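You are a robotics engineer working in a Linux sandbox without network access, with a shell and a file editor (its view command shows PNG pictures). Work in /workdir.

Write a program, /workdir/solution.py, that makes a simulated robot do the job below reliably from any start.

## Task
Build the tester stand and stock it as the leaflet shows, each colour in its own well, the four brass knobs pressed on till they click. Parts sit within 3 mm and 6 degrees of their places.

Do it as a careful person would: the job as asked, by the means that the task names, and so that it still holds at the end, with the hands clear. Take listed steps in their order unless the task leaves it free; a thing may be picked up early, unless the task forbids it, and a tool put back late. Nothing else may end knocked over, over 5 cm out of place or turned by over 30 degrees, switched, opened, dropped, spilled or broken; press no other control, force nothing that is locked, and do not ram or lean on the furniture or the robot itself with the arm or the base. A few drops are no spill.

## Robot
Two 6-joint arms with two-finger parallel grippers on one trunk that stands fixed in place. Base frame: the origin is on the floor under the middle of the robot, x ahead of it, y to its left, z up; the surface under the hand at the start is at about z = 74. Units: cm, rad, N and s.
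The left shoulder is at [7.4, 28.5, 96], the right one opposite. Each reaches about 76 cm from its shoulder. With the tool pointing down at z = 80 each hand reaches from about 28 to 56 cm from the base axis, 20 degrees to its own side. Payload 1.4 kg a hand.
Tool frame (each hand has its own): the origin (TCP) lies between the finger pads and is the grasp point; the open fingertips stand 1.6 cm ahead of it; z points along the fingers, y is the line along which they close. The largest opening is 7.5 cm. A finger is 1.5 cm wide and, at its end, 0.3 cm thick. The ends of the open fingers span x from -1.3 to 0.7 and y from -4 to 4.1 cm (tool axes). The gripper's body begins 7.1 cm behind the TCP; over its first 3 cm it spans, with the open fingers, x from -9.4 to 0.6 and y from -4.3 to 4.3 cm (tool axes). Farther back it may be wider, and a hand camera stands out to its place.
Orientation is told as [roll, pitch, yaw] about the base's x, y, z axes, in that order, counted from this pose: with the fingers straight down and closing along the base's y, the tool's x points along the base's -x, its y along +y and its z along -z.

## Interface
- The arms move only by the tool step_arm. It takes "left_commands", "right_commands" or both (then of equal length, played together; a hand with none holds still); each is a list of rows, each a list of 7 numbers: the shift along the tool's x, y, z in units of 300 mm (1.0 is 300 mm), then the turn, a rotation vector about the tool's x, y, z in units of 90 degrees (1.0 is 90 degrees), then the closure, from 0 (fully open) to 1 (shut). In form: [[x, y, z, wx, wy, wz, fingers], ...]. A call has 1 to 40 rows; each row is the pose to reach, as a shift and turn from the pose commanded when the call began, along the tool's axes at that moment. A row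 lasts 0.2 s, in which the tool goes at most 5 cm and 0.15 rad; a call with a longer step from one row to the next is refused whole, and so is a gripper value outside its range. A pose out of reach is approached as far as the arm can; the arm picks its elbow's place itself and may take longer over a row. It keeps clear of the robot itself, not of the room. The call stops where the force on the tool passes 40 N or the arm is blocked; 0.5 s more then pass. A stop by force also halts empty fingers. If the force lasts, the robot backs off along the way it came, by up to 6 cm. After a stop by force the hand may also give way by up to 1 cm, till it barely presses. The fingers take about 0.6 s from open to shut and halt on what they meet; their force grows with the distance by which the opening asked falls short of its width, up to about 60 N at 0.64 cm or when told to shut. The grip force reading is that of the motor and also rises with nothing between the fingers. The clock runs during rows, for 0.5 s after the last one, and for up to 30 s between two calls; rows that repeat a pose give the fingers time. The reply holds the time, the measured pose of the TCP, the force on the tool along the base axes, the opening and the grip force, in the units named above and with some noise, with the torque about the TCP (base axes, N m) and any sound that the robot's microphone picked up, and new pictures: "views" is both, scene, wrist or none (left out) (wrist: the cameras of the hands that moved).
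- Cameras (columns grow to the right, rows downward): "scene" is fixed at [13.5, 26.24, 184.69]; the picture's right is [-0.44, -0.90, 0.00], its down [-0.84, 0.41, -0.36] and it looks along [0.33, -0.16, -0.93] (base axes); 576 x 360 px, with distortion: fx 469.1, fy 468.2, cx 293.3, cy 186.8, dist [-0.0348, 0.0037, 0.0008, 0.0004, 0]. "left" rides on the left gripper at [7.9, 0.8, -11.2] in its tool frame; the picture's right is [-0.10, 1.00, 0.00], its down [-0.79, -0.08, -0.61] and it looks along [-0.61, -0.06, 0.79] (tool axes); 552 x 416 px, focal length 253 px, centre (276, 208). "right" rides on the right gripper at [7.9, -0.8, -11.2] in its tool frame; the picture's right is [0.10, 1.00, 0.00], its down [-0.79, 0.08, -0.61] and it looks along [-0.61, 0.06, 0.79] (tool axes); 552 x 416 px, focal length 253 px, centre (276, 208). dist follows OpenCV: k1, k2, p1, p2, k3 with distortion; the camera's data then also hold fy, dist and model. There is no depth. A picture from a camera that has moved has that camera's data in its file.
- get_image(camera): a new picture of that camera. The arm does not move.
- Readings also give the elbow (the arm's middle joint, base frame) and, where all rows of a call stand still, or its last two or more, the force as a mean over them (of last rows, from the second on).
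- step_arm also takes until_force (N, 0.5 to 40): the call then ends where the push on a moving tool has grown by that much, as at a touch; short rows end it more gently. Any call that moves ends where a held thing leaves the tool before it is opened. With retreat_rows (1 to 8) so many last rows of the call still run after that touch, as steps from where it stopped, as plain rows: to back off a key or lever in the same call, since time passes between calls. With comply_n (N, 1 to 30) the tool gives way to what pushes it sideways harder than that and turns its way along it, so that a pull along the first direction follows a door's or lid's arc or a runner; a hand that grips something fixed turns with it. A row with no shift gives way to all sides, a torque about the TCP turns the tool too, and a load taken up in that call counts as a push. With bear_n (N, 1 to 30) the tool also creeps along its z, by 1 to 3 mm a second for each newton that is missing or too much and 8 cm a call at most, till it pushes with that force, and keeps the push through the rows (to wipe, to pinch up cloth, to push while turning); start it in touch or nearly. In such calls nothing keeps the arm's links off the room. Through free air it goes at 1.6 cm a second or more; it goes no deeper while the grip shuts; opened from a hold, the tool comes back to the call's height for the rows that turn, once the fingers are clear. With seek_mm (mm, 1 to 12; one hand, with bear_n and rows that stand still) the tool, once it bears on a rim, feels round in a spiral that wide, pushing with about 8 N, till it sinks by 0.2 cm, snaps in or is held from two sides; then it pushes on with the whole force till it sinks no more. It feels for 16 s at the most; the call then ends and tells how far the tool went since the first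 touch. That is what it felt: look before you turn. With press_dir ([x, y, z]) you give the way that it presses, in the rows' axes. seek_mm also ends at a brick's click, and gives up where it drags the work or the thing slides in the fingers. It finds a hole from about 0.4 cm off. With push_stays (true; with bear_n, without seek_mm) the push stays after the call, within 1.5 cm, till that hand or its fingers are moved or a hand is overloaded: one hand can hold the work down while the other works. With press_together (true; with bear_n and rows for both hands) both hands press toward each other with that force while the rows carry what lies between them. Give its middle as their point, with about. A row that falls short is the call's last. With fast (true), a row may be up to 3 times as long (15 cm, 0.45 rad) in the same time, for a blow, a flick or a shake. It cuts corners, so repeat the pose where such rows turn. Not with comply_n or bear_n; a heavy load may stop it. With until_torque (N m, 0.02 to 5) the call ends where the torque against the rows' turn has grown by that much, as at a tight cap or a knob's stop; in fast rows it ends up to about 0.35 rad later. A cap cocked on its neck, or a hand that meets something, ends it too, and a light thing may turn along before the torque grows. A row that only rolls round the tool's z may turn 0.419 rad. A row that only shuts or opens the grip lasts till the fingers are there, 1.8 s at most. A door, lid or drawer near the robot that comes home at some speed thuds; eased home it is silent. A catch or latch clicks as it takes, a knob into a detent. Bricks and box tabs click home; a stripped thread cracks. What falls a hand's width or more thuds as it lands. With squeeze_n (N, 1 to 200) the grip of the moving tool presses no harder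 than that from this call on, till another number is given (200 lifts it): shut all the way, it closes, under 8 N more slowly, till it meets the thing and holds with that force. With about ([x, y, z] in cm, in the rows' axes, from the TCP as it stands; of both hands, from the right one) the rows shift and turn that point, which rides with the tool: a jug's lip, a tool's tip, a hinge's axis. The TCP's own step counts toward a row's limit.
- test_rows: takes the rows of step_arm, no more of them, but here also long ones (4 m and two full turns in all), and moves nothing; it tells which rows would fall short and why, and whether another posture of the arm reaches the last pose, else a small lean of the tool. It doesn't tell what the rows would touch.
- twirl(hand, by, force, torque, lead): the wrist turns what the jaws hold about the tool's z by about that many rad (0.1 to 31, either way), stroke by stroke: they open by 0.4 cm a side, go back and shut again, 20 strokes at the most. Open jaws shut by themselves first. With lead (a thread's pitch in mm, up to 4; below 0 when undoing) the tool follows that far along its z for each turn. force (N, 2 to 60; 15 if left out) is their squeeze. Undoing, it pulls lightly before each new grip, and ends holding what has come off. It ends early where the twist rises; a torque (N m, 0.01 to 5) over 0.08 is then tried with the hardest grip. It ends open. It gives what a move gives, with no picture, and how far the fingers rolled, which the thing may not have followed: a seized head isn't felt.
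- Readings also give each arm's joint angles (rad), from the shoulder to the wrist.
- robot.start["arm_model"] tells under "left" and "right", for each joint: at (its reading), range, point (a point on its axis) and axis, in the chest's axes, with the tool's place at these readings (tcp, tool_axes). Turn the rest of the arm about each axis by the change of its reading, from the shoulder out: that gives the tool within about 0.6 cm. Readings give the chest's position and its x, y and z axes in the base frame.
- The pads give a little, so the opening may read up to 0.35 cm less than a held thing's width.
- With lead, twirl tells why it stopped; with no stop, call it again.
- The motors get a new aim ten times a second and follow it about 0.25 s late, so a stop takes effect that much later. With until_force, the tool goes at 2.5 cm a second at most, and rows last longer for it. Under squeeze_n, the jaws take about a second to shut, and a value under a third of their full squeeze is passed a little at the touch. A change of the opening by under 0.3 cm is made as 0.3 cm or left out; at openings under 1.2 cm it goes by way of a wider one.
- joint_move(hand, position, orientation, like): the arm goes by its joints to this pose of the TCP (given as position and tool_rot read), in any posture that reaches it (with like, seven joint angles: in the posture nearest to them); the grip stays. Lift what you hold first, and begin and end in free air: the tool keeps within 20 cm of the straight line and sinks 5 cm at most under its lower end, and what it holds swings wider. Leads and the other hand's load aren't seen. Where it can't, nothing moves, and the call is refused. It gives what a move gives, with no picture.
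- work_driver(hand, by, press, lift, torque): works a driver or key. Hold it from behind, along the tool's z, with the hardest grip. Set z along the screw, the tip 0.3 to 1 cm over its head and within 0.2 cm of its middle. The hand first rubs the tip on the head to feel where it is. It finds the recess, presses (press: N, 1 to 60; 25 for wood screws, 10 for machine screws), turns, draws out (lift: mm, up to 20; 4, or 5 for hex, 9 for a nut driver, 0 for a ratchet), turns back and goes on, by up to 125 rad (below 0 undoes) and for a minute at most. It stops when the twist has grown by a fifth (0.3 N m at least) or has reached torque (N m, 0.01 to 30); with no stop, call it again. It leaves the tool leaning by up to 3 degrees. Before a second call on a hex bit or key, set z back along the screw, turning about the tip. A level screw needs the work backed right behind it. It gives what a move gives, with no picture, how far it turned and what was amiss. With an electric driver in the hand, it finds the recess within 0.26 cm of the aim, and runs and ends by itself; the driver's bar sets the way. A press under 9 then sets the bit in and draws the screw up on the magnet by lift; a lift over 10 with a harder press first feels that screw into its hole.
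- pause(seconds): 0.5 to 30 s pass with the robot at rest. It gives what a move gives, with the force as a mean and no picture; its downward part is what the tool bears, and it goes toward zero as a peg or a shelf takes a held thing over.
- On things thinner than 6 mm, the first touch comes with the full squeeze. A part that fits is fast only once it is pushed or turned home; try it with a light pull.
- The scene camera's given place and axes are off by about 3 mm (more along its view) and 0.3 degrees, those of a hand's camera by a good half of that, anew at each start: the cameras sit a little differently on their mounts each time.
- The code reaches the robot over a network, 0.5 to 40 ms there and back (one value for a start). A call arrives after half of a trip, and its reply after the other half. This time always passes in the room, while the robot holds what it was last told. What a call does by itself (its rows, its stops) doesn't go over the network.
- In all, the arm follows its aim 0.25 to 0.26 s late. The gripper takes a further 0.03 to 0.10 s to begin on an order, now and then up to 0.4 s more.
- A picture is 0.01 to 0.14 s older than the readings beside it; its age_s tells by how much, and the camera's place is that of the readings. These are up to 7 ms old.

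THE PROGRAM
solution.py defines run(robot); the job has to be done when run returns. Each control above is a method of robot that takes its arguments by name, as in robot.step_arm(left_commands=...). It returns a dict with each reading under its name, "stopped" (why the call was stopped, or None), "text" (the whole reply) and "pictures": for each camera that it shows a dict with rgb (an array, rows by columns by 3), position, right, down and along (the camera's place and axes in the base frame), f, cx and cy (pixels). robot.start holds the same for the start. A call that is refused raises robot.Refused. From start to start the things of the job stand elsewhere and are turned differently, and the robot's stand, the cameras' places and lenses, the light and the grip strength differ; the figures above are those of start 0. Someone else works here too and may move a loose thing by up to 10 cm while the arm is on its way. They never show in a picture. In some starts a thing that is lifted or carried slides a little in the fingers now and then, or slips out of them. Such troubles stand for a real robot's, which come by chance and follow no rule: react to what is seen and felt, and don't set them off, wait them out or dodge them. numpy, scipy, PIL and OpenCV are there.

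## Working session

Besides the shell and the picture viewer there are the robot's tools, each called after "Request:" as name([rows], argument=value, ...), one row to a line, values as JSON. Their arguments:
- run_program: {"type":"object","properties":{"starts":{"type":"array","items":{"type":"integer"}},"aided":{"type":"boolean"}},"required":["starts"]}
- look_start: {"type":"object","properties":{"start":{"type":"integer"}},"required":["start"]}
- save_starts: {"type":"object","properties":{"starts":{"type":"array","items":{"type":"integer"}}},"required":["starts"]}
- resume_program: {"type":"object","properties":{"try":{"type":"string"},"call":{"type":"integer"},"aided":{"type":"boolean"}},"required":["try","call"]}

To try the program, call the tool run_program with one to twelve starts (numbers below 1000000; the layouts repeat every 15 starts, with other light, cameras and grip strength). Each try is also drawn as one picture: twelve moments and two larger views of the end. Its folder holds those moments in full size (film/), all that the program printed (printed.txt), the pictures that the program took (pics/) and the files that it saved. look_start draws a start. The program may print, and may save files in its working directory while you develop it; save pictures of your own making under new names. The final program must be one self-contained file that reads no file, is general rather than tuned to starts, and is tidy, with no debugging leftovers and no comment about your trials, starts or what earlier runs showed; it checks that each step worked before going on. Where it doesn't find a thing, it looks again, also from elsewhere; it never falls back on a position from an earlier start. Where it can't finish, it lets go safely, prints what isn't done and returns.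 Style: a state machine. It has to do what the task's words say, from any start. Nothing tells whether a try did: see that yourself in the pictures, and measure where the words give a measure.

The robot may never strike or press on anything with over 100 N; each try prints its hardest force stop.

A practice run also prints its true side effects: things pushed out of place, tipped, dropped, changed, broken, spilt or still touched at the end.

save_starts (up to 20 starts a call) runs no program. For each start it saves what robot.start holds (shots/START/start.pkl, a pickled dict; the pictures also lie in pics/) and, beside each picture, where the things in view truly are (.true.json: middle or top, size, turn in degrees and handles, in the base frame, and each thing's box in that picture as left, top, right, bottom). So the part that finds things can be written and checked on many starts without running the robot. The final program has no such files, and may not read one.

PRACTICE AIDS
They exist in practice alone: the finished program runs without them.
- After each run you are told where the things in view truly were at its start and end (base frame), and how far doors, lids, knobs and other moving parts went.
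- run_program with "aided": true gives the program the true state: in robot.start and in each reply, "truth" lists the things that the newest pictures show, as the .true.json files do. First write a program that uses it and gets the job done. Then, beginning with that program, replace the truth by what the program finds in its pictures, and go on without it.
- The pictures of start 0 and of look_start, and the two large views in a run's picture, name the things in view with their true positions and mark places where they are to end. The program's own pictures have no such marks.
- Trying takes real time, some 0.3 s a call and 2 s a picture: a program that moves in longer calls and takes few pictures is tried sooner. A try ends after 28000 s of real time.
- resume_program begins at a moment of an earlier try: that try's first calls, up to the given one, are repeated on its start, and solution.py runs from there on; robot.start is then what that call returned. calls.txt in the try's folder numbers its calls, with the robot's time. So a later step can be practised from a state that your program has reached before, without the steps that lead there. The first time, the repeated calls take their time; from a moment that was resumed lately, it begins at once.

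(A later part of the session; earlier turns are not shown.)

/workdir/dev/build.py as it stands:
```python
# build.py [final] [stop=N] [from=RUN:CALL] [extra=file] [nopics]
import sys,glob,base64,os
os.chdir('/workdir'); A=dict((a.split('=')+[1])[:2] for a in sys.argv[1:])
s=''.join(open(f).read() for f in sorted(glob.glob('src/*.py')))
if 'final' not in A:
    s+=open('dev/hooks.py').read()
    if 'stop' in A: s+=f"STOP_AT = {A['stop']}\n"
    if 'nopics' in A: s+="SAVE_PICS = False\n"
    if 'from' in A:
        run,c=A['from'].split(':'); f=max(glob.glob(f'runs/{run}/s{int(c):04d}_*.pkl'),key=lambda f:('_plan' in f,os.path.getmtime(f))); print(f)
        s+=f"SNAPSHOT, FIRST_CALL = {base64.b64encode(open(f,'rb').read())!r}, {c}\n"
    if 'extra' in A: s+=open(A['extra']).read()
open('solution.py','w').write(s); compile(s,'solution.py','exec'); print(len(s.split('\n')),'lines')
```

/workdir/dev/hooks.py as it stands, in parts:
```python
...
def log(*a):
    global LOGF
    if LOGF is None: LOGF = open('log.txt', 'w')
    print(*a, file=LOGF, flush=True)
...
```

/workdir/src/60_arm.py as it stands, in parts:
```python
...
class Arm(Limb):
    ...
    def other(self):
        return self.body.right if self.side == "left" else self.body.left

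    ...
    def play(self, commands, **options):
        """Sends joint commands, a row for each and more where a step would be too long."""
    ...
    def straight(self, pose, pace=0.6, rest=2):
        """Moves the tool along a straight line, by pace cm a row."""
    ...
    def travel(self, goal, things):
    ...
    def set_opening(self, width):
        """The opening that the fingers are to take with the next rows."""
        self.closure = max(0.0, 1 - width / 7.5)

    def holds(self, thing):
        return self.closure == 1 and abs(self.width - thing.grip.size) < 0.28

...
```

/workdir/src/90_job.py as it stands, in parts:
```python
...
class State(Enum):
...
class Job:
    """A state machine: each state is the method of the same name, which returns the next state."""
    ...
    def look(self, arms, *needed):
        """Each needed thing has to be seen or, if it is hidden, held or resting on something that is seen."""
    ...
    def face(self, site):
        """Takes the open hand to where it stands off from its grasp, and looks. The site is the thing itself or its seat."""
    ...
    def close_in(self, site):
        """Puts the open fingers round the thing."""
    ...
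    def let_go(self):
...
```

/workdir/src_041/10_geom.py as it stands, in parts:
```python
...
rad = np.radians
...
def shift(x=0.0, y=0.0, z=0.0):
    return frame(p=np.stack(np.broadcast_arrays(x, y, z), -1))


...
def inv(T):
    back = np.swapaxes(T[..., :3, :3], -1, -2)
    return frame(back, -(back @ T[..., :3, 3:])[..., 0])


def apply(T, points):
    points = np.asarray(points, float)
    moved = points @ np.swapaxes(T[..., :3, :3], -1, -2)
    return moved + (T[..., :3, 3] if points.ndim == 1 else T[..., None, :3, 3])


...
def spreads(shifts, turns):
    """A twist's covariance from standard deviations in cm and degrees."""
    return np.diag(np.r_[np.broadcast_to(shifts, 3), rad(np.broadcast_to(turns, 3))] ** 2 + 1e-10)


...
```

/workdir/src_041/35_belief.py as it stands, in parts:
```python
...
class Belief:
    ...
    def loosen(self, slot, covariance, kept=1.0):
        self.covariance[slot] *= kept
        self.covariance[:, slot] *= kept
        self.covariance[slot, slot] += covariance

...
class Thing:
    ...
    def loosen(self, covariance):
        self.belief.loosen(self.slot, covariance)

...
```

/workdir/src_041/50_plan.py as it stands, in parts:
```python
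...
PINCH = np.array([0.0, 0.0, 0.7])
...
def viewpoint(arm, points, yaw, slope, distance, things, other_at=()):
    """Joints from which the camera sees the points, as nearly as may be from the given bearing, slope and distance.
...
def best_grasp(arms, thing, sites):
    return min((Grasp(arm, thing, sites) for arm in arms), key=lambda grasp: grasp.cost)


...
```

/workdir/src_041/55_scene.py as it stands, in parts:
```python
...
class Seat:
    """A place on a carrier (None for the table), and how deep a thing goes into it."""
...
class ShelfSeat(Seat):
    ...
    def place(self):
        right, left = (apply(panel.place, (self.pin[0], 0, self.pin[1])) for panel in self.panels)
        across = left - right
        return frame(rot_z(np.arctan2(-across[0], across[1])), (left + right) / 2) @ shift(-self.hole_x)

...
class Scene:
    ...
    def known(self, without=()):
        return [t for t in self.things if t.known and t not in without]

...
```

```bash
cd /workdir; cat > tmp/x_str.py <<'E'
def straighten(self):
    board = self.scene.board
    site = Seat(board.carrier, board.seat.place)
    self.grasp = best_grasp(self.arms, board, [(site.pose, 0, self.scene.known(without=[board]))])
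    arm = self.arm
    board.loosen(spreads(0, (0, 4, 0)))
    self.face(site)
    goal = viewpoint(arm.other, apply(board.pose, [(0, -7, 6)]), rad(75), 25, 25, self.scene.known(), [arm.q])
    if goal is not None: arm.other.travel(goal, self.scene.known())
    def tell(tag):
        board.loosen(spreads((0.03, 0, 0), (0, 3, 0)))
        with suppress(Trouble): self.look(self.arms, board)
        log(f"XX {tag} pinch {apply(inv(board.seat.pose) @ arm.pose, PINCH)} lean {np.degrees(np.arcsin(board.place[0, 2])):.1f} board-in-tool y {apply(board.place, (0, 0, 0))[0]:.2f} {apply(inv(board.pose) @ arm.pose, PINCH)[0]:.2f} w {arm.width}")
    for off in (0, 0.5, 0.1, 0.5, 0.2, -0.5, 0.0, -0.5, -0.1, -0.5, 0.2, 0.5, -0.2):
        site.place = board.seat.place @ shift(off)
        with suppress(Trouble): self.close_in(site)
        log(f"XX --- off {off} lean {np.degrees(np.arcsin(board.place[0, 2])):.1f}")
        for width in (board.grip.size + 0.3, board.grip.opening):
            arm.set_opening(width)
            arm.play([arm.command] * 8)
            tell('narrow' if width < 1 else 'open  ')
    self.let_go()
    return State.FINISH
Job.straighten = straighten
E
python3 dev/build.py from=041_start96:694 extra=tmp/x_str.py
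```

```text
runs/041_start96/s0694_straighten.pkl
2459 lines
```

Request:
resume_program(try="041_start96", call=694, aided=true)

```text
start 96: the program ran to its end; ended at 1584 s after 133 calls; force stops 0; side effects: none; picture: runs/043_start96/film.png
truly, at the start (base frame, cm): tester stand base middle [45.4, -2.8, 75.2], turned -91.0 degrees; stepped side panel middle [64.0, 20.0, 80.2], turned -91.0 degrees; stepped side panel middle [63.9, 14.5, 80.2], turned -91.0 degrees; plain shelf middle [35.9, 31.2, 74.7], turned -100.0 degrees; slotted shelf middle [51.8, 34.0, 74.7], turned -87.0 degrees; name board middle [62.6, 30.3, 80.6], turned -91.0 degrees; pink tester middle [47.0, -29.7, 78.1], turned 108.0 degrees; purple tester middle [33.3, -22.3, 78.1], turned -101.0 degrees; red tester middle [45.7, -38.5, 78.1], turned 172.0 degrees; green tester middle [33.6, -38.2, 78.1], turned -11.0 degrees; orange tester middle [40.7, -24.4, 78.1], turned 84.0 degrees; blue tester middle [40.0, -30.4, 78.1], turned -36.0 degrees; blotter holder middle [58.2, -26.8, 78.8], turned -79.0 degrees; blotter holder middle [59.0, -31.3, 78.8], turned -79.0 degrees; blotter holder middle [59.9, -35.7, 78.8], turned -79.0 degrees; blotter holder middle [60.8, -40.1, 78.8], turned -79.0 degrees
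truly, at the end (base frame, cm): tester stand base middle [45.4, -2.8, 75.2], turned -91.0 degrees; stepped side panel middle [48.7, 9.7, 80.4], turned -91.0 degrees; stepped side panel middle [48.2, -15.3, 80.4], turned -91.0 degrees; plain shelf middle [45.5, -2.8, 80.1], turned -91.0 degrees; slotted shelf middle [51.1, -2.8, 84.5], turned -91.0 degrees; name board middle [52.5, -2.9, 90.3], turned -91.0 degrees; pink tester middle [45.6, 4.2, 84.0], turned 133.0 degrees; purple tester middle [45.5, -2.7, 84.0], turned -107.0 degrees; red tester middle [45.3, -9.8, 84.0], turned -169.0 degrees; green tester middle [50.5, 4.2, 88.4], turned 81.0 degrees; orange tester middle [50.4, -2.8, 88.4], turned 57.0 degrees; blue tester middle [50.2, -9.8, 88.4], turned -32.0 degrees; blotter holder middle [38.6, -12.6, 79.4], turned -91.0 degrees; blotter holder middle [38.7, -8.7, 79.4], turned -90.0 degrees; blotter holder middle [38.8, -4.7, 79.4], turned -94.0 degrees; blotter holder middle [38.8, -0.7, 79.4], turned -90.0 degrees
Not done: standing the name board upright.
```

```bash
cd /workdir; grep -E "XX|true \[|TROUBLE|Error" runs/043_start96/log.txt | awk '/true \[/{gsub(/\[/," "); t=$2; next} {print $0, "TRUE", t}' | cut -c1-140
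```

```text
XX --- off 0 lean 4.9 TRUE 8.1
XX narrow pinch [ 0.02  0.02 10.68] lean 0.3 board-in-tool y 1.87 -0.01 w 0.61 TRUE 7.6
XX open   pinch [ 0.12 -0.07 10.68] lean 0.3 board-in-tool y 1.86 0.10 w 3.58 TRUE 7.6
XX --- off 0.5 lean 0.3 TRUE 7.6
XX narrow pinch [ 0.59 -0.1  10.59] lean 3.3 board-in-tool y 1.88 0.01 w 0.61 TRUE 7.9
XX open   pinch [ 0.59 -0.1  10.53] lean 3.3 board-in-tool y 1.88 0.01 w 3.58 TRUE 7.9
XX --- off 0.1 lean 3.1 TRUE 7.9
XX narrow pinch [ 0.12 -0.08 10.54] lean 0.2 board-in-tool y 1.88 0.10 w 0.61 TRUE 7.6
XX open   pinch [ 0.14 -0.11 10.62] lean 4.8 board-in-tool y 1.88 -0.71 w 3.58 TRUE 8.1
XX --- off 0.5 lean 4.8 TRUE 8.1
XX narrow pinch [ 0.53  0.05 10.5 ] lean 3.0 board-in-tool y 1.87 0.01 w 0.61 TRUE 7.9
XX open   pinch [ 0.54  0.06 10.54] lean 4.7 board-in-tool y 1.83 -0.25 w 3.58 TRUE 8.1
XX --- off 0.2 lean 4.8 TRUE 8.1
XX narrow pinch [ 0.07 -0.08 10.35] lean 0.3 board-in-tool y 1.84 0.08 w 0.61 TRUE 7.6
XX open   pinch [ 0.07 -0.08 10.31] lean 0.1 board-in-tool y 1.86 0.10 w 3.58 TRUE 7.6
XX --- off -0.5 lean 0.1 TRUE 7.6
XX narrow pinch [-0.3  -0.07 10.69] lean -1.8 board-in-tool y 1.88 0.05 w 0.61 TRUE 7.4
XX open   pinch [-0.22 -0.11 10.7 ] lean -2.0 board-in-tool y 1.89 0.17 w 3.58 TRUE 7.3
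XX --- off 0.0 lean -2.0 TRUE 7.3
XX narrow pinch [ 0.09 -0.2  10.59] lean 0.3 board-in-tool y 1.89 0.06 w 0.61 TRUE 7.6
XX open   pinch [ 0.11 -0.2  10.59] lean 0.2 board-in-tool y 1.89 0.08 w 3.58 TRUE 7.6
XX --- off -0.5 lean 0.2 TRUE 7.6
XX narrow pinch [-0.39  0.   10.4 ] lean -2.4 board-in-tool y 1.90 0.04 w 0.61 TRUE 7.3
XX open   pinch [-0.38 -0.   10.44] lean -2.3 board-in-tool y 1.90 0.05 w 3.58 TRUE 7.3
XX --- off -0.1 lean -2.4 TRUE 7.3
XX narrow pinch [-0.14  0.09 10.57] lean -0.2 board-in-tool y 1.90 -0.10 w 0.61 TRUE 7.5
XX open   pinch [-0.13  0.09 10.58] lean -4.3 board-in-tool y 1.91 0.65 w 3.62 TRUE 7.1
XX --- off -0.5 lean -4.3 TRUE 7.1
XX narrow pinch [-0.35  0.04 10.66] lean -2.3 board-in-tool y 1.92 0.06 w 0.61 TRUE 7.3
XX open   pinch [-0.36  0.05 10.52] lean -4.3 board-in-tool y 1.92 0.41 w 3.62 TRUE 7.1
XX --- off 0.2 lean -4.4 TRUE 7.1
XX narrow pinch [ 0.34 -0.07 10.65] lean 1.2 board-in-tool y 1.92 0.09 w 0.64 TRUE 7.7
XX open   pinch [ 0.33 -0.05 10.65] lean 0.2 board-in-tool y 1.91 0.28 w 3.62 TRUE 7.6
XX --- off 0.5 lean 0.2 TRUE 7.6
XX narrow pinch [ 0.47 -0.09 10.61] lean 1.9 board-in-tool y 1.91 0.10 w 0.67 TRUE 7.8
XX open   pinch [ 0.47 -0.06 10.56] lean -4.3 board-in-tool y 1.91 1.25 w 3.55 TRUE 7.1
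XX --- off -0.2 lean -4.3 TRUE 7.1
XX narrow pinch [ 0.18  0.03 10.97] lean 0.5 board-in-tool y 1.91 0.09 w 0.7 TRUE 7.6
XX open   pinch [ 0.07  0.09 10.41] lean -4.2 board-in-tool y 1.91 0.82 w 3.62 TRUE 7.1
```

```bash
cd /workdir; cat > tmp/x_str.py <<'E'
def straighten(self):
    board = self.scene.board
    site = Seat(board.carrier, board.seat.place)
    self.grasp = best_grasp(self.arms, board, [(site.pose, 0, self.scene.known(without=[board]))])
    arm = self.arm
    board.loosen(spreads(0, (0, 4, 0)))
    self.face(site)
    def widths(ws):
        for width in ws:
            arm.set_opening(width); arm.play([arm.command] * 6)
    def tell(tag):
        board.loosen(spreads((0.03, 0, 0), (0, 3, 0)))
        with suppress(Trouble): self.look([arm], board)
        log(f"XX {tag} pinch {apply(inv(board.seat.pose) @ arm.pose, PINCH)[0]:.2f} lean {np.degrees(np.arcsin(board.place[0, 2])):.1f}")
    for k in range(8):
        for ws in ((0.9,), (1.1,), (0.6, 0.95)):
            sign = 1 if k % 4 else -1
            with suppress(Trouble):
                arm.straight(board.seat.pose @ shift(0.85 * sign) @ self.grasp.holds[0])
                widths((0.7, 3.6)); tell('reset')
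                self.close_in(board.seat)
                widths((*ws, 3.6)); tell(f'try {ws}')
    self.let_go()
    return State.FINISH
Job.straighten = straighten
E
python3 dev/build.py from=041_start96:694 extra=tmp/x_str.py nopics
```

```text
runs/041_start96/s0694_straighten.pkl
2461 lines
```

Request:
resume_program(try="041_start96", call=694, aided=true)

```text
start 96: the program ran to its end; ended at 1928 s after 349 calls; force stops 0; side effects: none; picture: runs/044_start96/film.png
truly, at the start (base frame, cm): tester stand base middle [45.4, -2.8, 75.2], turned -91.0 degrees; stepped side panel middle [64.0, 20.0, 80.2], turned -91.0 degrees; stepped side panel middle [63.9, 14.5, 80.2], turned -91.0 degrees; plain shelf middle [35.9, 31.2, 74.7], turned -100.0 degrees; slotted shelf middle [51.8, 34.0, 74.7], turned -87.0 degrees; name board middle [62.6, 30.3, 80.6], turned -91.0 degrees; pink tester middle [47.0, -29.7, 78.1], turned 108.0 degrees; purple tester middle [33.3, -22.3, 78.1], turned -101.0 degrees; red tester middle [45.7, -38.5, 78.1], turned 172.0 degrees; green tester middle [33.6, -38.2, 78.1], turned -11.0 degrees; orange tester middle [40.7, -24.4, 78.1], turned 84.0 degrees; blue tester middle [40.0, -30.4, 78.1], turned -36.0 degrees; blotter holder middle [58.2, -26.8, 78.8], turned -79.0 degrees; blotter holder middle [59.0, -31.3, 78.8], turned -79.0 degrees; blotter holder middle [59.9, -35.7, 78.8], turned -79.0 degrees; blotter holder middle [60.8, -40.1, 78.8], turned -79.0 degrees
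truly, at the end (base frame, cm): tester stand base middle [45.4, -2.8, 75.2], turned -91.0 degrees; stepped side panel middle [48.7, 9.7, 80.4], turned -91.0 degrees; stepped side panel middle [48.2, -15.3, 80.4], turned -91.0 degrees; plain shelf middle [45.5, -2.8, 80.1], turned -91.0 degrees; slotted shelf middle [51.1, -2.8, 84.5], turned -91.0 degrees; name board middle [53.5, -2.9, 90.3], turned -91.0 degrees; pink tester middle [45.6, 4.2, 84.0], turned 133.0 degrees; purple tester middle [45.5, -2.7, 84.0], turned -107.0 degrees; red tester middle [45.3, -9.8, 84.0], turned -169.0 degrees; green tester middle [50.5, 4.2, 88.4], turned 81.0 degrees; orange tester middle [50.4, -2.8, 88.4], turned 57.0 degrees; blue tester middle [50.2, -9.8, 88.4], turned -32.0 degrees; blotter holder middle [38.6, -12.6, 79.4], turned -91.0 degrees; blotter holder middle [38.7, -8.7, 79.4], turned -90.0 degrees; blotter holder middle [38.8, -4.7, 79.4], turned -94.0 degrees; blotter holder middle [38.8, -0.7, 79.4], turned -90.0 degrees
Not done: standing the name board upright.
```

```bash
cd /workdir; grep -E "XX|true \[|TROUBLE|Error" runs/044_start96/log.txt | awk '/true \[/{gsub(/\[/," "); t=$2; next} /reset/{r=t; next} {print $0, "TRUE", r, "->", t}' | sort -s -k3,3 | cut -c1-140
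```

```text
XX try (0.6, 0.95) pinch 0.07 lean 0.1 TRUE 7.1 -> 7.6
XX try (0.6, 0.95) pinch 0.11 lean 0.2 TRUE 7.9 -> 7.6
XX try (0.6, 0.95) pinch 0.40 lean 4.8 TRUE 7.9 -> 8.1
XX try (0.6, 0.95) pinch 0.33 lean 2.9 TRUE 7.9 -> 7.9
XX try (0.6, 0.95) pinch 0.16 lean -0.1 TRUE 7.1 -> 7.6
XX try (0.6, 0.95) pinch 0.19 lean 0.2 TRUE 7.9 -> 7.6
XX try (0.6, 0.95) pinch 0.37 lean 5.0 TRUE 7.9 -> 8.1
XX try (0.9,) pinch -0.12 lean 0.4 TRUE 7.1 -> 7.6
XX try (0.9,) pinch 0.21 lean 4.7 TRUE 7.9 -> 8.1
XX try (0.9,) pinch 0.06 lean 0.3 TRUE 7.9 -> 7.6
XX try (0.9,) pinch 0.20 lean 0.4 TRUE 8.1 -> 7.6
XX try (0.9,) pinch -0.14 lean -4.2 TRUE 7.1 -> 7.1
XX try (0.9,) pinch 0.16 lean 0.2 TRUE 7.9 -> 7.6
XX try (0.9,) pinch 0.30 lean 4.8 TRUE 8. -> 8.1
XX try (0.9,) pinch 0.13 lean 4.9 TRUE 8.1 -> 8.1
XX try (1.1,) pinch 0.09 lean -0.1 TRUE 7.1 -> 7.6
XX try (1.1,) pinch 0.16 lean 4.9 TRUE 8.1 -> 7.6
XX try (1.1,) pinch 0.25 lean 0.3 TRUE 7.9 -> 7.6
XX try (1.1,) pinch 0.22 lean 0.4 TRUE 8.1 -> 7.6
XX try (1.1,) pinch -0.04 lean 0.0 TRUE 7.1 -> 7.6
XX try (1.1,) pinch 0.27 lean -0.1 TRUE 7.9 -> 7.6
XX try (1.1,) pinch 0.35 lean 0.3 TRUE 8.1 -> 7.6
XX try (1.1,) pinch 0.01 lean 0.4 TRUE 8.1 -> 7.6
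```

```bash
cd /workdir; cat src/90_job.py
```

```text
# ---------------------------------------------------------------- the job

VIEWS = [(29, 30, 101, 0, 12), (42, 30, 98, 0, 28), (34, 10, 98, -15, 20), (30, 42, 100, 25, 25), (24, 14, 102, -40, 8)]
PARKS = [VIEWS[0], VIEWS[3], (22, 52, 102, 50, 20)]
GRASP_LEEWAY = np.r_[0.2, 0.13, 0.16, rad([1.5, 3.0, 1.5])]
WATCH_ANGLES = [(80, 35), (60, 22), (95, 24)]
HOVER, MOST_SLIDE = 0.7, 0.7
MOST_MISHAPS, REGRASP_EVERY, MOST_SHOVES, MOST_NUDGES = 12, 4, 6, 5


class State(Enum):
    SURVEY = auto()
    CALIBRATE = auto()
    READ_LEAFLET = auto()
    PLAN = auto()
    PLAN_RIGHTING = auto()
    SHOVE = auto()
    PICK = auto()
    CARRY = auto()
    ALIGN = auto()
    INSERT = auto()
    PRESS = auto()
    RELEASE = auto()
    PUT_BACK = auto()
    RECOVER = auto()
    SEARCH = auto()
    GIVE_UP = auto()
    INSPECT = auto()
    STRAIGHTEN = auto()
    FINISH = auto()
    DONE = auto()


def view_joints(arm, view):
    x, y, z, yaw, pitch = view
    return arm.joints_for(tool_pose((x, MIRROR[arm.side] * y, z), MIRROR[arm.side] * rad(yaw), rad(pitch)))


def seat_leeway(thing):
    """How exactly a thing has to be lined up with its seat, as a twist about the middle of its underside."""
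    x, y, _ = thing.shape.high
    turn = rad(10) if thing.grip.round else min(0.05 / max(x, y), rad(2))
    return np.r_[0.07, 0.07, 0.02, np.minimum([0.12 / y, 0.12 / x], rad(1.5)), turn]


class Job:
    """A state machine: each state is the method of the same name, which returns the next state."""

    def __init__(self, robot):
        self.belief = Belief()
        self.body, self.scene = Body(robot, self.belief), Scene(self.belief)
        self.arms, self.state = self.body.arms, State.SURVEY
        self.asked, self.steps = [], []
        self.step = self.grasp = self.shoving = self.origin = self.pinch_height = self.spin = self.trouble = None
        self.mishaps = self.shoves = self.inspections = 0

    def run(self):
        while self.state is not State.DONE:
            try:
                self.state = getattr(self, self.state.name.lower())()
            except Trouble as trouble:
                self.trouble, self.mishaps = trouble, self.mishaps + 1
                self.state = State.RECOVER if self.mishaps <= MOST_MISHAPS else State.GIVE_UP

    # ---- helpers

    @property
    def arm(self):
        return self.grasp.arm

    def look(self, arms, *needed):
        """Each needed thing has to be seen or, if it is hidden, held or resting on something that is seen."""
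        pictures = self.body.pictures(*arms)
        verdicts = [self.scene.study(picture, needed) for picture in pictures]
        for thing in needed:
            own, roots = ([verdict.get(t) for verdict in verdicts] for t in (thing, thing.root))
            if not any(own) and (False in own or not any(roots) and thing.carrier not in self.arms):
                raise Trouble(f"the {thing.name} isn't to be seen")
        return pictures

    def look_for(self, thing):
        """Looks from several sides at where a thing should be or, if it is lost, was last seen; True if it is there."""
        lost = not thing.known
        middle = thing.last_seen[None, :3, 3] if lost else apply(thing.pose, [thing.shape.middle])
        for bearing, slope in ((0, 50), (35, 42), (-35, 42)):
            arm = self.body.left if middle[0, 1] > bearing / 5 else self.body.right
            with suppress(Trouble):
                picture = self.view(arm, middle, rad(bearing), slope, 28, *([] if lost else [thing]))
                if picture and (not lost or self.scene.find(picture, thing)):
                    return True
        return False

    def park(self, arm, clear_of):
        """Takes an arm to the post that is farthest from some joints of the other one."""
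        posts = [view_joints(arm, view) for view in PARKS]
        arm.travel(max(posts, key=lambda post: min(arm.other.gap_to_other(clear_of, post).min(), 5)), self.scene.known())

    def travel(self, arm, goal):
        """Takes an arm to the goal. If the way isn't clear, the other arm is parked and, if need be, this one before it."""
        way = np.linspace(arm.q, goal, 10)[1:]
        if arm.gap_to_other(way, arm.other.q).min() > 1.5:
            with suppress(NoWay):
                return arm.travel(goal, self.scene.known())
        try:
            self.park(arm.other, way)
            return arm.travel(goal, self.scene.known())
        except NoWay:
            if arm.load:
                raise
        self.park(arm, arm.other.q[None])
        self.park(arm.other, np.linspace(arm.q, goal, 10)[1:])
        return arm.travel(goal, self.scene.known())

    def head_for(self, hold, distance):
        """Takes the working hand to where it stands off from a tool pose. One to which there is no way is shunned in this step."""
        try:
            self.travel(self.arm, self.arm.joints_for(backed(hold, distance)))
        except NoWay:
            self.arm.shunned.append(hold)
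            raise

    def view(self, arm, points, bearing, slope, distance, *needed):
        """Takes a picture of the points from about the given side; None if the arm can't get there."""
        goal = viewpoint(arm, points, bearing, slope, distance, self.scene.known())
        if goal is None:
            return None
        arm.set_opening(7.5)
        try:
            self.travel(arm, goal)
        except NoWay:
            return None
        return self.look([arm], *needed)[0]

    def entry(self, short=0.0, height=0.0):
        """The held thing's pose at the mouth of its seat, or short of it by a share of the way in, and higher."""
        seat = self.step.seat
        return shift(z=height) @ seat.pose @ frame(p=short * seat.way_in + seat.depth * UP) @ self.spin

    def post_watcher(self):
        """Puts the idle hand, if it can get there, where its camera sees the seat from another side than the working one."""
        step, watcher = self.step, self.arm.other
        hold = step.seat.pose @ self.spin @ inv(step.thing.place)
        x, y, _ = step.thing.shape.high
        points = apply(step.seat.pose, lattice((-x, x), (-y, y), step.seat.depth + 0.3))
        bearing = yaw_of(hold[:3, :3] @ TOOL_DOWN)
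        aside, slope = WATCH_ANGLES[self.mishaps % len(WATCH_ANGLES)]
        bearing = max(bearing + rad(aside), -0.3) if watcher.side == "right" else min(bearing - rad(aside), 0.3)
        if abs(bearing) > rad(100):
            bearing = 0.0
        planned = self.arm.joints_for(np.array([backed(hold, step.thing.grip.stand_off), hold]))
        goal = viewpoint(watcher, points, bearing, slope, 23, self.scene.known(), planned)
        if goal is not None and sweep(watcher, watcher.q, goal) > 1:
            watcher.set_opening(7.5)
            with suppress(NoWay):
                watcher.travel(goal, self.scene.known())

    def face(self, site):
        """Takes the open hand to where it stands off from its grasp, and looks. The site is the thing itself or its seat."""
        arm, thing, hold = self.arm, self.grasp.thing, self.grasp.holds[0]
        planned = site.pose
        arm.set_opening(thing.grip.opening)
        self.head_for(planned @ hold, thing.grip.stand_off)
        self.look([arm], thing)
        if norm((site.pose - planned)[:3, 3]) > 2.0:
            raise Trouble(f"the {thing.name} has been moved")
        if np.isinf(awkwardness(arm, (site.pose @ hold)[None], 0, thing.grip, self.scene.known(without=[thing]))[0]):
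            raise Trouble(f"no room to grasp the {thing.name}")

    def close_in(self, site):
        """Puts the open fingers round the thing."""
        arm, hold, pinch = self.arm, self.grasp.holds[0], frame(p=PINCH)
        arm.straight(backed(site.pose @ hold, 0.4), pace=0.9)
        for _ in range(2):
            arm.aim(pinch, site.pose @ hold @ pinch, GRASP_LEEWAY)
            self.look([arm], self.grasp.thing)
            if arm.miss(pinch, site.pose @ hold @ pinch, GRASP_LEEWAY, 0) < 2:
                break

    def take_hold(self):
        thing = self.grasp.thing
        self.face(thing)
        self.close_in(thing)
        self.arm.shut(thing.grip.squeeze)
        if not self.arm.holds(thing):
            raise Trouble(f"the fingers didn't close on the {thing.name}")

    def load_height(self):
        """How high the lowest corner of the held thing is over the mouth of its seat."""
        thing, seat = self.step.thing, self.step.seat
        x, y, _ = thing.shape.high
        return apply(thing.pose, lattice((-x, x), (-y, y), 0))[:, 2].min() - seat.pose[2, 3] - seat.depth

    def pinched_at(self):
        """How high on the held thing the fingers are."""
        return apply(inv(self.step.thing.place), PINCH)[2]

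    def let_go(self):
        arm, grip = self.arm, self.grasp.thing.grip
        arm.load = None
        arm.rest()
        arm.set_opening(grip.opening)
        arm.rest(3)
        with suppress(NoWay):
            arm.withdraw(grip.stand_off)

    def start_afresh(self):
        self.mishaps = self.shoves = 0
        for arm in self.arms:
            arm.shunned.clear()

    def step_done(self):
        step = self.steps.pop(0)
        if not step.interim:
            step.thing.settle(step.seat)
            self.start_afresh()
        return State.PLAN

    # ---- states

    def survey(self):
        for view in VIEWS:
            arms = [arm for arm in self.arms if arm.clearance(view_joints(arm, view)[None], self.scene.known())[0] > 2.5]
            for arm in arms:
                arm.set_opening(7.5)
                self.travel(arm, view_joints(arm, view))
            for picture in self.look(arms):
                for thing in self.scene.missing():
                    self.scene.find(picture, thing)
            if not self.scene.missing() and view is not VIEWS[0]:
                return State.PLAN if self.asked else State.CALIBRATE
        raise Trouble("can't find the " + ", ".join(thing.name for thing in self.scene.missing()))

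    def calibrate(self):
        """Views known things from very different postures, which tells how far each arm is off its readings."""
        scene = self.scene
        for arm, outer in zip(self.arms, (scene.rack, scene.tray)):
            for thing, bearing, slope in ((outer, 10, 20), (scene.base, -10, 68), (scene.base, -50, 30)):
                self.view(arm, apply(thing.pose, [(-3, 6 * MIRROR[arm.side], 3)]), rad(bearing) * MIRROR[arm.side], slope, 26)
            self.travel(arm, view_joints(arm, VIEWS[0]))
        return State.READ_LEAFLET

    def read_leaflet(self):
        scene = self.scene
        for distance, slope in ((22, 25), (25, 35), (21, 15), (30, 30)):
            dots = apply(scene.leaflet.pose @ shift(-0.2), [*PLAN_DOTS, BLANK_PAPER])
            picture = self.view(self.body.right if dots[0, 1] < 0 else self.body.left, dots, yaw_of(scene.easel.pose), slope, distance)
            testers = picture and (scene.read_plan(picture) or scene.find(picture, scene.easel) and scene.read_plan(picture))
            if testers:
                self.asked = leaflet_steps(scene, testers)
                self.steps, self.mishaps = list(self.asked), 0
                return State.PLAN
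        raise Trouble("can't read the leaflet")

    def plan(self):
        arms, scene = self.arms, self.scene
        self.step = self.grasp = None
        may_shove = self.shoves < MOST_SHOVES
        if may_shove and len(scene.group(scene.rack)) == 1 and astray(scene.rack, scene.rack.pose):
            self.shoving = shove_back(arms, scene, scene.rack) or clearing_shove(arms, scene)
            if self.shoving:
                return State.SHOVE
        if not self.steps:
            return State.INSPECT
        step = self.step = self.steps[0]
        if step.seated():
            return self.step_done()
        if self.mishaps > MOST_MISHAPS:
            raise Trouble(f"can't get a good hold of the {step.thing.name}")
        if step.thing.fallen:
            return State.PLAN_RIGHTING
        grasp = grasp_for(arms, scene, step)
        if grasp.cost > EASY_ENOUGH and step.stopover not in (None, step.thing.seat):
            self.steps.insert(0, Step(step.thing, step.stopover, interim=True))
            return State.PLAN
        if grasp.cost > EASY_ENOUGH and may_shove:
            self.shoving = helpful_shove(arms, scene, step, grasp.cost) or np.isinf(grasp.cost) and clearing_shove(arms, scene)
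            if self.shoving:
                return State.SHOVE
        if np.isinf(grasp.cost):
            raise Trouble(f"the {step.thing.name} is out of reach")
        self.grasp = grasp
        return State.PICK

    def plan_righting(self):
        """A fallen thing is stood up first. If others leave no room for that, it waits till the next of them is out of the way."""
        grasp = righting_grasp(self.arms, self.scene, self.step.thing)
        following = next((step for step in self.steps if not step.thing.fallen), None)
        if grasp.cost < (15 if following else np.inf):
            self.grasp = grasp
            return State.PICK
        if following is None:
            raise Trouble(f"the {self.step.thing.name} has fallen out of reach")
        self.steps.remove(following)
        self.steps.insert(0, following)
        return State.PLAN

    def shove(self):
        self.grasp, thing = self.shoving.grasp, self.shoving.thing
        self.shoves += 1
        self.take_hold()
        arm, start, home = self.arm, thing.pose, thing.home
        hold = inv(start) @ arm.pose
        length = sweep(arm, arm.q, arm.joints_for(self.shoving.pose @ hold))
        try:
            arm.drag(slide(start, self.shoving.pose, np.r_[np.linspace(0, 1, int(length / 1.5) + 3)[1:], 1, 1]) @ hold)
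        finally:
            thing.put(None, on_table(arm.pose @ inv(hold)), sliding(start, 0.6, 3))
            thing.shoved_from(home)
        self.let_go()
        self.look([arm], thing)
        thing.shoved_from(home)
        return State.PLAN

    def pick(self):
        self.take_hold()
        arm, thing = self.arm, self.step.thing
        lift = self.step.sites[0][1]
        self.origin = thing.seat or Seat(None, thing.pose)
        thing.pinched_by(arm, self.grasp.holds[0])
        arm.load, self.pinch_height, self.body.clicked = thing, self.pinched_at(), False
        arm.straight(shift(z=lift + 0.5) @ arm.pose, pace=0.4, rest=1)
        self.look([arm], thing)
        return State.PUT_BACK if on_its_side(self.origin.pose) else State.CARRY

    def carry(self):
        arm, thing, seat = self.arm, self.step.thing, self.step.seat
        holds = seat.pose @ thing.grip.spins @ inv(thing.place)
        costs = awkwardness(arm, holds, seat.depth + LIFT, thing.grip, self.scene.known())
        if costs.min() > self.grasp.cost + 6 or thing.grip.stands and self.pinched_at() > self.pinch_height + MOST_SLIDE:
            return State.PUT_BACK
        self.spin = thing.grip.spins[costs.argmin()]
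        self.head_for(self.entry(1) @ inv(thing.place), 4.0)
        self.post_watcher()
        planned = seat.pose
        self.look(self.arms, thing, *seat.guides)
        if norm((seat.pose - planned)[:3, 3]) > 1.5:
            raise Trouble(f"the place for the {thing.name} has been moved")
        arm.straight(self.entry(1, HOVER) @ inv(thing.place), pace=0.8, rest=1)
        if seat.way_in.any():
            arm.straight(self.entry(0.15, HOVER) @ inv(thing.place))
        if on_its_side(seat.pose):
            arm.set_down()
            return State.RELEASE
        return State.ALIGN

    def align(self):
        arm, thing = self.arm, self.step.thing
        leeway = seat_leeway(thing) * (1 if self.step.seat.depth else 2.5)
        for good_enough in (1.3, 1.5, 1.8, 2.1, 2.5, 3.0):
            arm.aim(thing.place, self.entry(), leeway, HOVER)
            self.look(self.arms, thing, *self.step.seat.guides)
            if arm.miss(thing.place, self.entry(), leeway, HOVER) < good_enough:
                return State.INSERT
            if self.load_height() < -0.1:
                break
        raise Trouble(f"can't line up the {thing.name}")

    def insert(self):
        arm, step, thing = self.arm, self.step, self.step.thing
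        landing, _ = arm.nearest(thing.place, self.entry(), seat_leeway(thing), [1])
        arm.sink(landing, step.seat.depth)
        arm.rest()
        thing.loosen(thing.slip(0.08, 1.5))
        self.look(self.arms, thing, *step.seat.guides)
        if step.seat.depth and step.error()[0] > 0.15 + 0.35 * step.seat.depth + 0.2 * step.clicks:
            thing.loosen(thing.slip(0.15, 3))
            raise Trouble(f"the {thing.name} didn't go in")
        return State.PRESS if step.clicks else State.RELEASE

    def press(self):
        arm, point = self.arm, self.step.thing.pose[:3, 3]
        goal = arm.joints_for(shift(z=-0.3) @ arm.pose)
        for force in range(6, 28, 2):
            arm.push(goal, force, point)
            if self.body.clicked:
                arm.push(goal, 3, point)
                return State.RELEASE
        raise Trouble("the knob didn't click")

    def release(self):
        step, thing = self.step, self.step.thing
        if step.seat.carrier:
            thing.hand_over(step.seat.carrier)
            thing.loosen(LEANING if thing is self.scene.board else spreads(0.1, 1.0))
            step.allow_for_drop()
        else:
            thing.put(None, step.seat.pose, sliding(step.seat.pose, 0.5, 2))
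        thing.seat = step.seat.carrier and step.seat
        self.let_go()
        self.look(self.arms, thing, *step.seat.guides)
        if not (step.clicks or step.interim or step.seated()):
            raise Trouble(f"the {thing.name} isn't seated")
        return self.step_done()

    def put_back(self):
        """Makes it the next step to set the load down, so that it can be grasped anew."""
        seat, self.grasp.cost = resting_place(self.arm, self.scene, self.origin)
        self.step = Step(self.arm.load, seat, interim=True)
        self.steps = [self.step] + [step for step in self.steps if not step.interim]
        self.pinch_height, self.mishaps = self.pinched_at(), self.mishaps + 1
        return State.CARRY

    def recover(self):
        """Gets the hand clear. A load that is still held is tried again or, now and then, put back to be grasped anew."""
        if self.grasp:
            arm, thing = self.arm, self.grasp.thing
            if arm.load and self.step.clicks and self.body.clicked:
                return State.RELEASE
            if arm.load and arm.holds(thing):
                arm.rest()
                with suppress(NoWay):
                    arm.straight(shift(z=np.clip(1.2 - self.load_height(), 0.5, 3.5)) @ arm.pose, pace=0.4)
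                self.look(self.arms, thing)
                return State.CARRY if self.mishaps % REGRASP_EVERY else State.PUT_BACK
            if arm.load:
                thing.forget()
                self.steps = [step for step in self.steps if not step.interim]
            if arm.closure == 1 or arm.clearance(arm.q[None], self.scene.known())[0] < 1:
                self.let_go()
        self.grasp = None
        return State.SEARCH if self.step else State.SURVEY

    def search(self):
        """Looks for the step's thing and its seat; what isn't where it should be is sought all over the table."""
        step = self.step
        wanted = [step.thing, *step.seat.guides]
        if step.thing.seat is step.seat and step.thing.known:
            step.allow_for_drop()
        for thing in dict.fromkeys([t.root for t in wanted] + wanted):
            if (thing.known or thing.carrier is None) and not self.look_for(thing):
                thing.forget()
        return State.SURVEY if self.scene.missing() else State.PLAN

    def give_up(self):
        """Drops the step and, if they rest on it, the later ones. A load is put back or, failing that, set down where it is."""
        print(f"Giving up: {self.trouble}.")
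        scene, step = self.scene, self.step
        self.start_afresh()
        if step is None:
            return State.FINISH
        vital, pending = step.thing in scene.structure, any(other.thing is step.thing and not other.interim for other in self.steps)
        self.steps = [other for other in self.steps if other.thing is not step.thing and other.thing.known and not vital]
        scene.things = scene.known()
        if self.grasp and self.arm.load:
            if pending:
                return State.PUT_BACK
            with suppress(Trouble):
                self.arm.set_down()
            step.thing.put(None, step.thing.pose, sliding(step.thing.pose, 1, 5))
            self.let_go()
        return State.PLAN if scene.base.known and scene.rack.known else State.FINISH

    def inspect(self):
        """Looks the stand over from both sides. A loose part that has left its seat is placed once more."""
        scene, self.inspections = self.scene, self.inspections + 1
        loose = [step for step in self.asked if step.done and not step.clicks and step.thing not in scene.structure]
        seen = set()
        for arm in self.arms:
            side = MIRROR[arm.side]
            picture = self.view(arm, apply(scene.base.pose, [(0, 5 * side, 10)]), yaw_of(scene.base.pose) - side * rad(25), 30, 32)
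            verdicts = scene.study(picture, [step.thing for step in loose]) if picture else {}
            seen |= {step for step in loose if verdicts.get(step.thing) is not False}
        for step in loose:
            if step not in seen and not self.look_for(step.thing):
                step.thing.forget()
        if self.inspections < 2:
            self.steps = [step for step in loose if not step.done]
        if not self.steps:
            return State.STRAIGHTEN if scene.board.settled else State.FINISH
        return State.SURVEY if scene.missing() else State.PLAN

    def straighten(self):
        """The name board has play in its slot. While it leans, the fingers narrow round it, short of a grip, and against the lean."""
        board = self.scene.board
        site = Seat(board.carrier, board.seat.place)
        self.grasp = best_grasp(self.arms, board, [(site.pose, 0, self.scene.known(without=[board]))])
        for nudges in range(MOST_NUDGES + 1 if np.isfinite(self.grasp.cost) else 0):
            board.loosen(spreads(0, (0, 4, 0)))
            self.face(site)
            if tilt_of(board.place) < rad(1.1) or nudges == MOST_NUDGES:
                break
            site.place = site.place @ shift(-np.sign(board.place[0, 2]) * (0.3 if nudges else 0.1))
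            self.close_in(site)
            for width in (board.grip.size + 0.3, board.grip.opening):
                self.arm.set_opening(width)
                self.arm.play([self.arm.command] * 8)
            self.let_go()
        return State.FINISH

    def finish(self):
        for arm in self.arms:
            with suppress(Trouble):
                arm.set_opening(7.5)
                self.travel(arm, view_joints(arm, VIEWS[0]))
        board, rack = self.scene.board, self.scene.rack
        undone = [f"the {step.thing.name}" for step in self.asked if not step.done] if self.asked else ["the whole stand"]
        if board.settled and tilt_of(board.place) > rad(2.7):
            undone.append("standing the name board upright")
        if rack.known and astray(rack, rack.pose, 1.15):
            undone.append("putting back the rack")
        print("Not done: " + ", ".join(undone) + "." if undone else "The stand is built and stocked.")
        return State.DONE


def run(robot):
    Job(robot).run()
```

```bash
cd /workdir; cat dev/sub.py; cat dev/build.py; ls; ls src
```

```text
import glob
def sub(f,a,b):
    f=glob.glob(f'/workdir/src/{f}*')[0] if len(f)==2 else f
    s=open(f).read(); assert s.count(a)==1,(f,a,s.count(a)); open(f,'w').write(s.replace(a,b))
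def between(f,a,z,b):
    f=glob.glob(f'/workdir/src/{f}*')[0] if len(f)==2 else f
    s=open(f).read(); assert s.count(a)==1,(f,a,s.count(a)); i=s.index(a); k=s.index(z,i+1); open(f,'w').write(s[:i]+b+s[k:])
# build.py [final] [stop=N] [from=RUN:CALL] [extra=file] [nopics]
import sys,glob,base64,os
os.chdir('/workdir'); A=dict((a.split('=')+[1])[:2] for a in sys.argv[1:])
s=''.join(open(f).read() for f in sorted(glob.glob('src/*.py')))
if 'final' not in A:
    s+=open('dev/hooks.py').read()
    if 'stop' in A: s+=f"STOP_AT = {A['stop']}\n"
    if 'nopics' in A: s+="SAVE_PICS = False\n"
    if 'from' in A:
        run,c=A['from'].split(':'); f=max(glob.glob(f'runs/{run}/s{int(c):04d}_*.pkl'),key=lambda f:('_plan' in f,os.path.getmtime(f))); print(f)
        s+=f"SNAPSHOT, FIRST_CALL = {base64.b64encode(open(f,'rb').read())!r}, {c}\n"
    if 'extra' in A: s+=open(A['extra']).read()
open('solution.py','w').write(s); compile(s,'solution.py','exec'); print(len(s.split('\n')),'lines')
dev
pics
runs
shots
solution.py
src
src_029
src_030
src_031
src_032a
src_033
src_035
src_040
src_041
start0
tmp
10_geom.py
20_kin.py
30_shapes.py
32_parts.py
35_belief.py
40_vision.py
50_plan.py
55_scene.py
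57_steps.py
60_arm.py
90_job.py
```

```bash
cd /workdir; ls -t tmp | head; ls -t runs | head -12; tail -60 solution.py | cut -c1-220
```

```text
x_str.py
m.png
d.txt
o
rep84d.py
rep84c.py
cur84.pkl
j84.pkl
rep84b.py
rep84.py
044_start96
043_start96
042_start96
041_start87
041_start95
041_start94
041_start93
041_start97
041_start98
041_start96
041_start88
041_start91
        what = self.steps[0].thing.name if self.steps else ''
        left = len(self.steps) if self.asked else 99
        log(f"== c{DEV['calls']} t{DEV['t']:.0f} {name.upper()} {what} ({left})" + (f" TROUBLE {self.trouble}" if name == 'recover' else ''))
        open(f"s{DEV['calls']:04d}_{name}.pkl", 'wb').write(dumps(self))
        if name == 'plan' and left <= STOP_AT: raise Stop
        t0 = time.process_time()
        try: nxt = inner(self)
        finally: flush_fits()
        if name == 'put_back': log(f"     seat {self.step.seat.pose[:3, 3]} lying {on_its_side(self.step.seat.pose)} cost {self.grasp.cost:.1f} cpu {time.process_time() - t0:.1f}")
        if name.startswith('plan') and nxt in (State.PICK, State.SHOVE):
            g = self.grasp if nxt is State.PICK else self.shoving.grasp
            log(f"     {g.arm.side} cost {g.cost:.1f} pinch {apply(g.holds[0], PINCH)} pitch {np.degrees(np.arccos(-g.holds[0][2, 2])):.0f} cpu {time.process_time() - t0:.1f}",
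                '' if nxt is State.PICK else f"shove {g.thing.name} {tw(untwist(inv(g.thing.pose) @ self.shoving.pose))}")
        if name == 'shove': log(f"     shove left {tw(untwist(inv(self.shoving.thing.pose) @ self.shoving.pose))}")
        if name == 'read_leaflet': log('    ', [s.thing.name for s in self.steps if 'tester' in s.thing.name])
        return nxt
    setattr(Job, name, state)
for _s in State:
    if _s is not State.DONE: wrap_state(_s.name.lower())
def run(robot):
    if SNAPSHOT:
        job = loads(base64.b64decode(SNAPSHOT), robot); job.body.read(robot.start); DEV['calls'] = FIRST_CALL; DEV['t'] = robot.start['time_s']
    else: job = Job(robot)
    DEV['job'] = job
    try:
        PREPARE(job)
        job.run()
    except Stop: print('stopped for development')
    except Exception: log(traceback.format_exc()); print(traceback.format_exc()[-600:])
    log(f"== end c{DEV['calls']} t{DEV['t']:.0f}")
    pickle.dump(DEV['rec'], open('rec.pkl', 'wb'))
def PREPARE(job): pass
SNAPSHOT, FIRST_CALL, STOP_AT, SAVE_PICS = None, 0, -1, True
SAVE_PICS = False
SNAPSHOT, FIRST_CALL = b'eJzUfQdYFNuWLgImBHNWzAkjCma6miBIDk0QAznYIKkaFEVAkmTJOWck5wzdd9aauZNzuHMn55k7Oefw1t5dtu25XA/nfXfe5+N8R6Vr1669/r3Wv/5Ve1d1lmHgZgMDg4i4sOTkO66J4aKBj0W2uC5DNDwXuIEOhEfFxURFi0aBprpW9tqPjFnD9RnihnOBG+l
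def straighten(self):
    board = self.scene.board
    site = Seat(board.carrier, board.seat.place)
    self.grasp = best_grasp(self.arms, board, [(site.pose, 0, self.scene.known(without=[board]))])
    arm = self.arm
    board.loosen(spreads(0, (0, 4, 0)))
    self.face(site)
    def widths(ws):
        for width in ws:
            arm.set_opening(width); arm.play([arm.command] * 6)
    def tell(tag):
        board.loosen(spreads((0.03, 0, 0), (0, 3, 0)))
        with suppress(Trouble): self.look([arm], board)
        log(f"XX {tag} pinch {apply(inv(board.seat.pose) @ arm.pose, PINCH)[0]:.2f} lean {np.degrees(np.arcsin(board.place[0, 2])):.1f}")
    for k in range(8):
        for ws in ((0.9,), (1.1,), (0.6, 0.95)):
            sign = 1 if k % 4 else -1
            with suppress(Trouble):
                arm.straight(board.seat.pose @ shift(0.85 * sign) @ self.grasp.holds[0])
                widths((0.7, 3.6)); tell('reset')
                self.close_in(board.seat)
                widths((*ws, 3.6)); tell(f'try {ws}')
    self.let_go()
    return State.FINISH
Job.straighten = straighten
```

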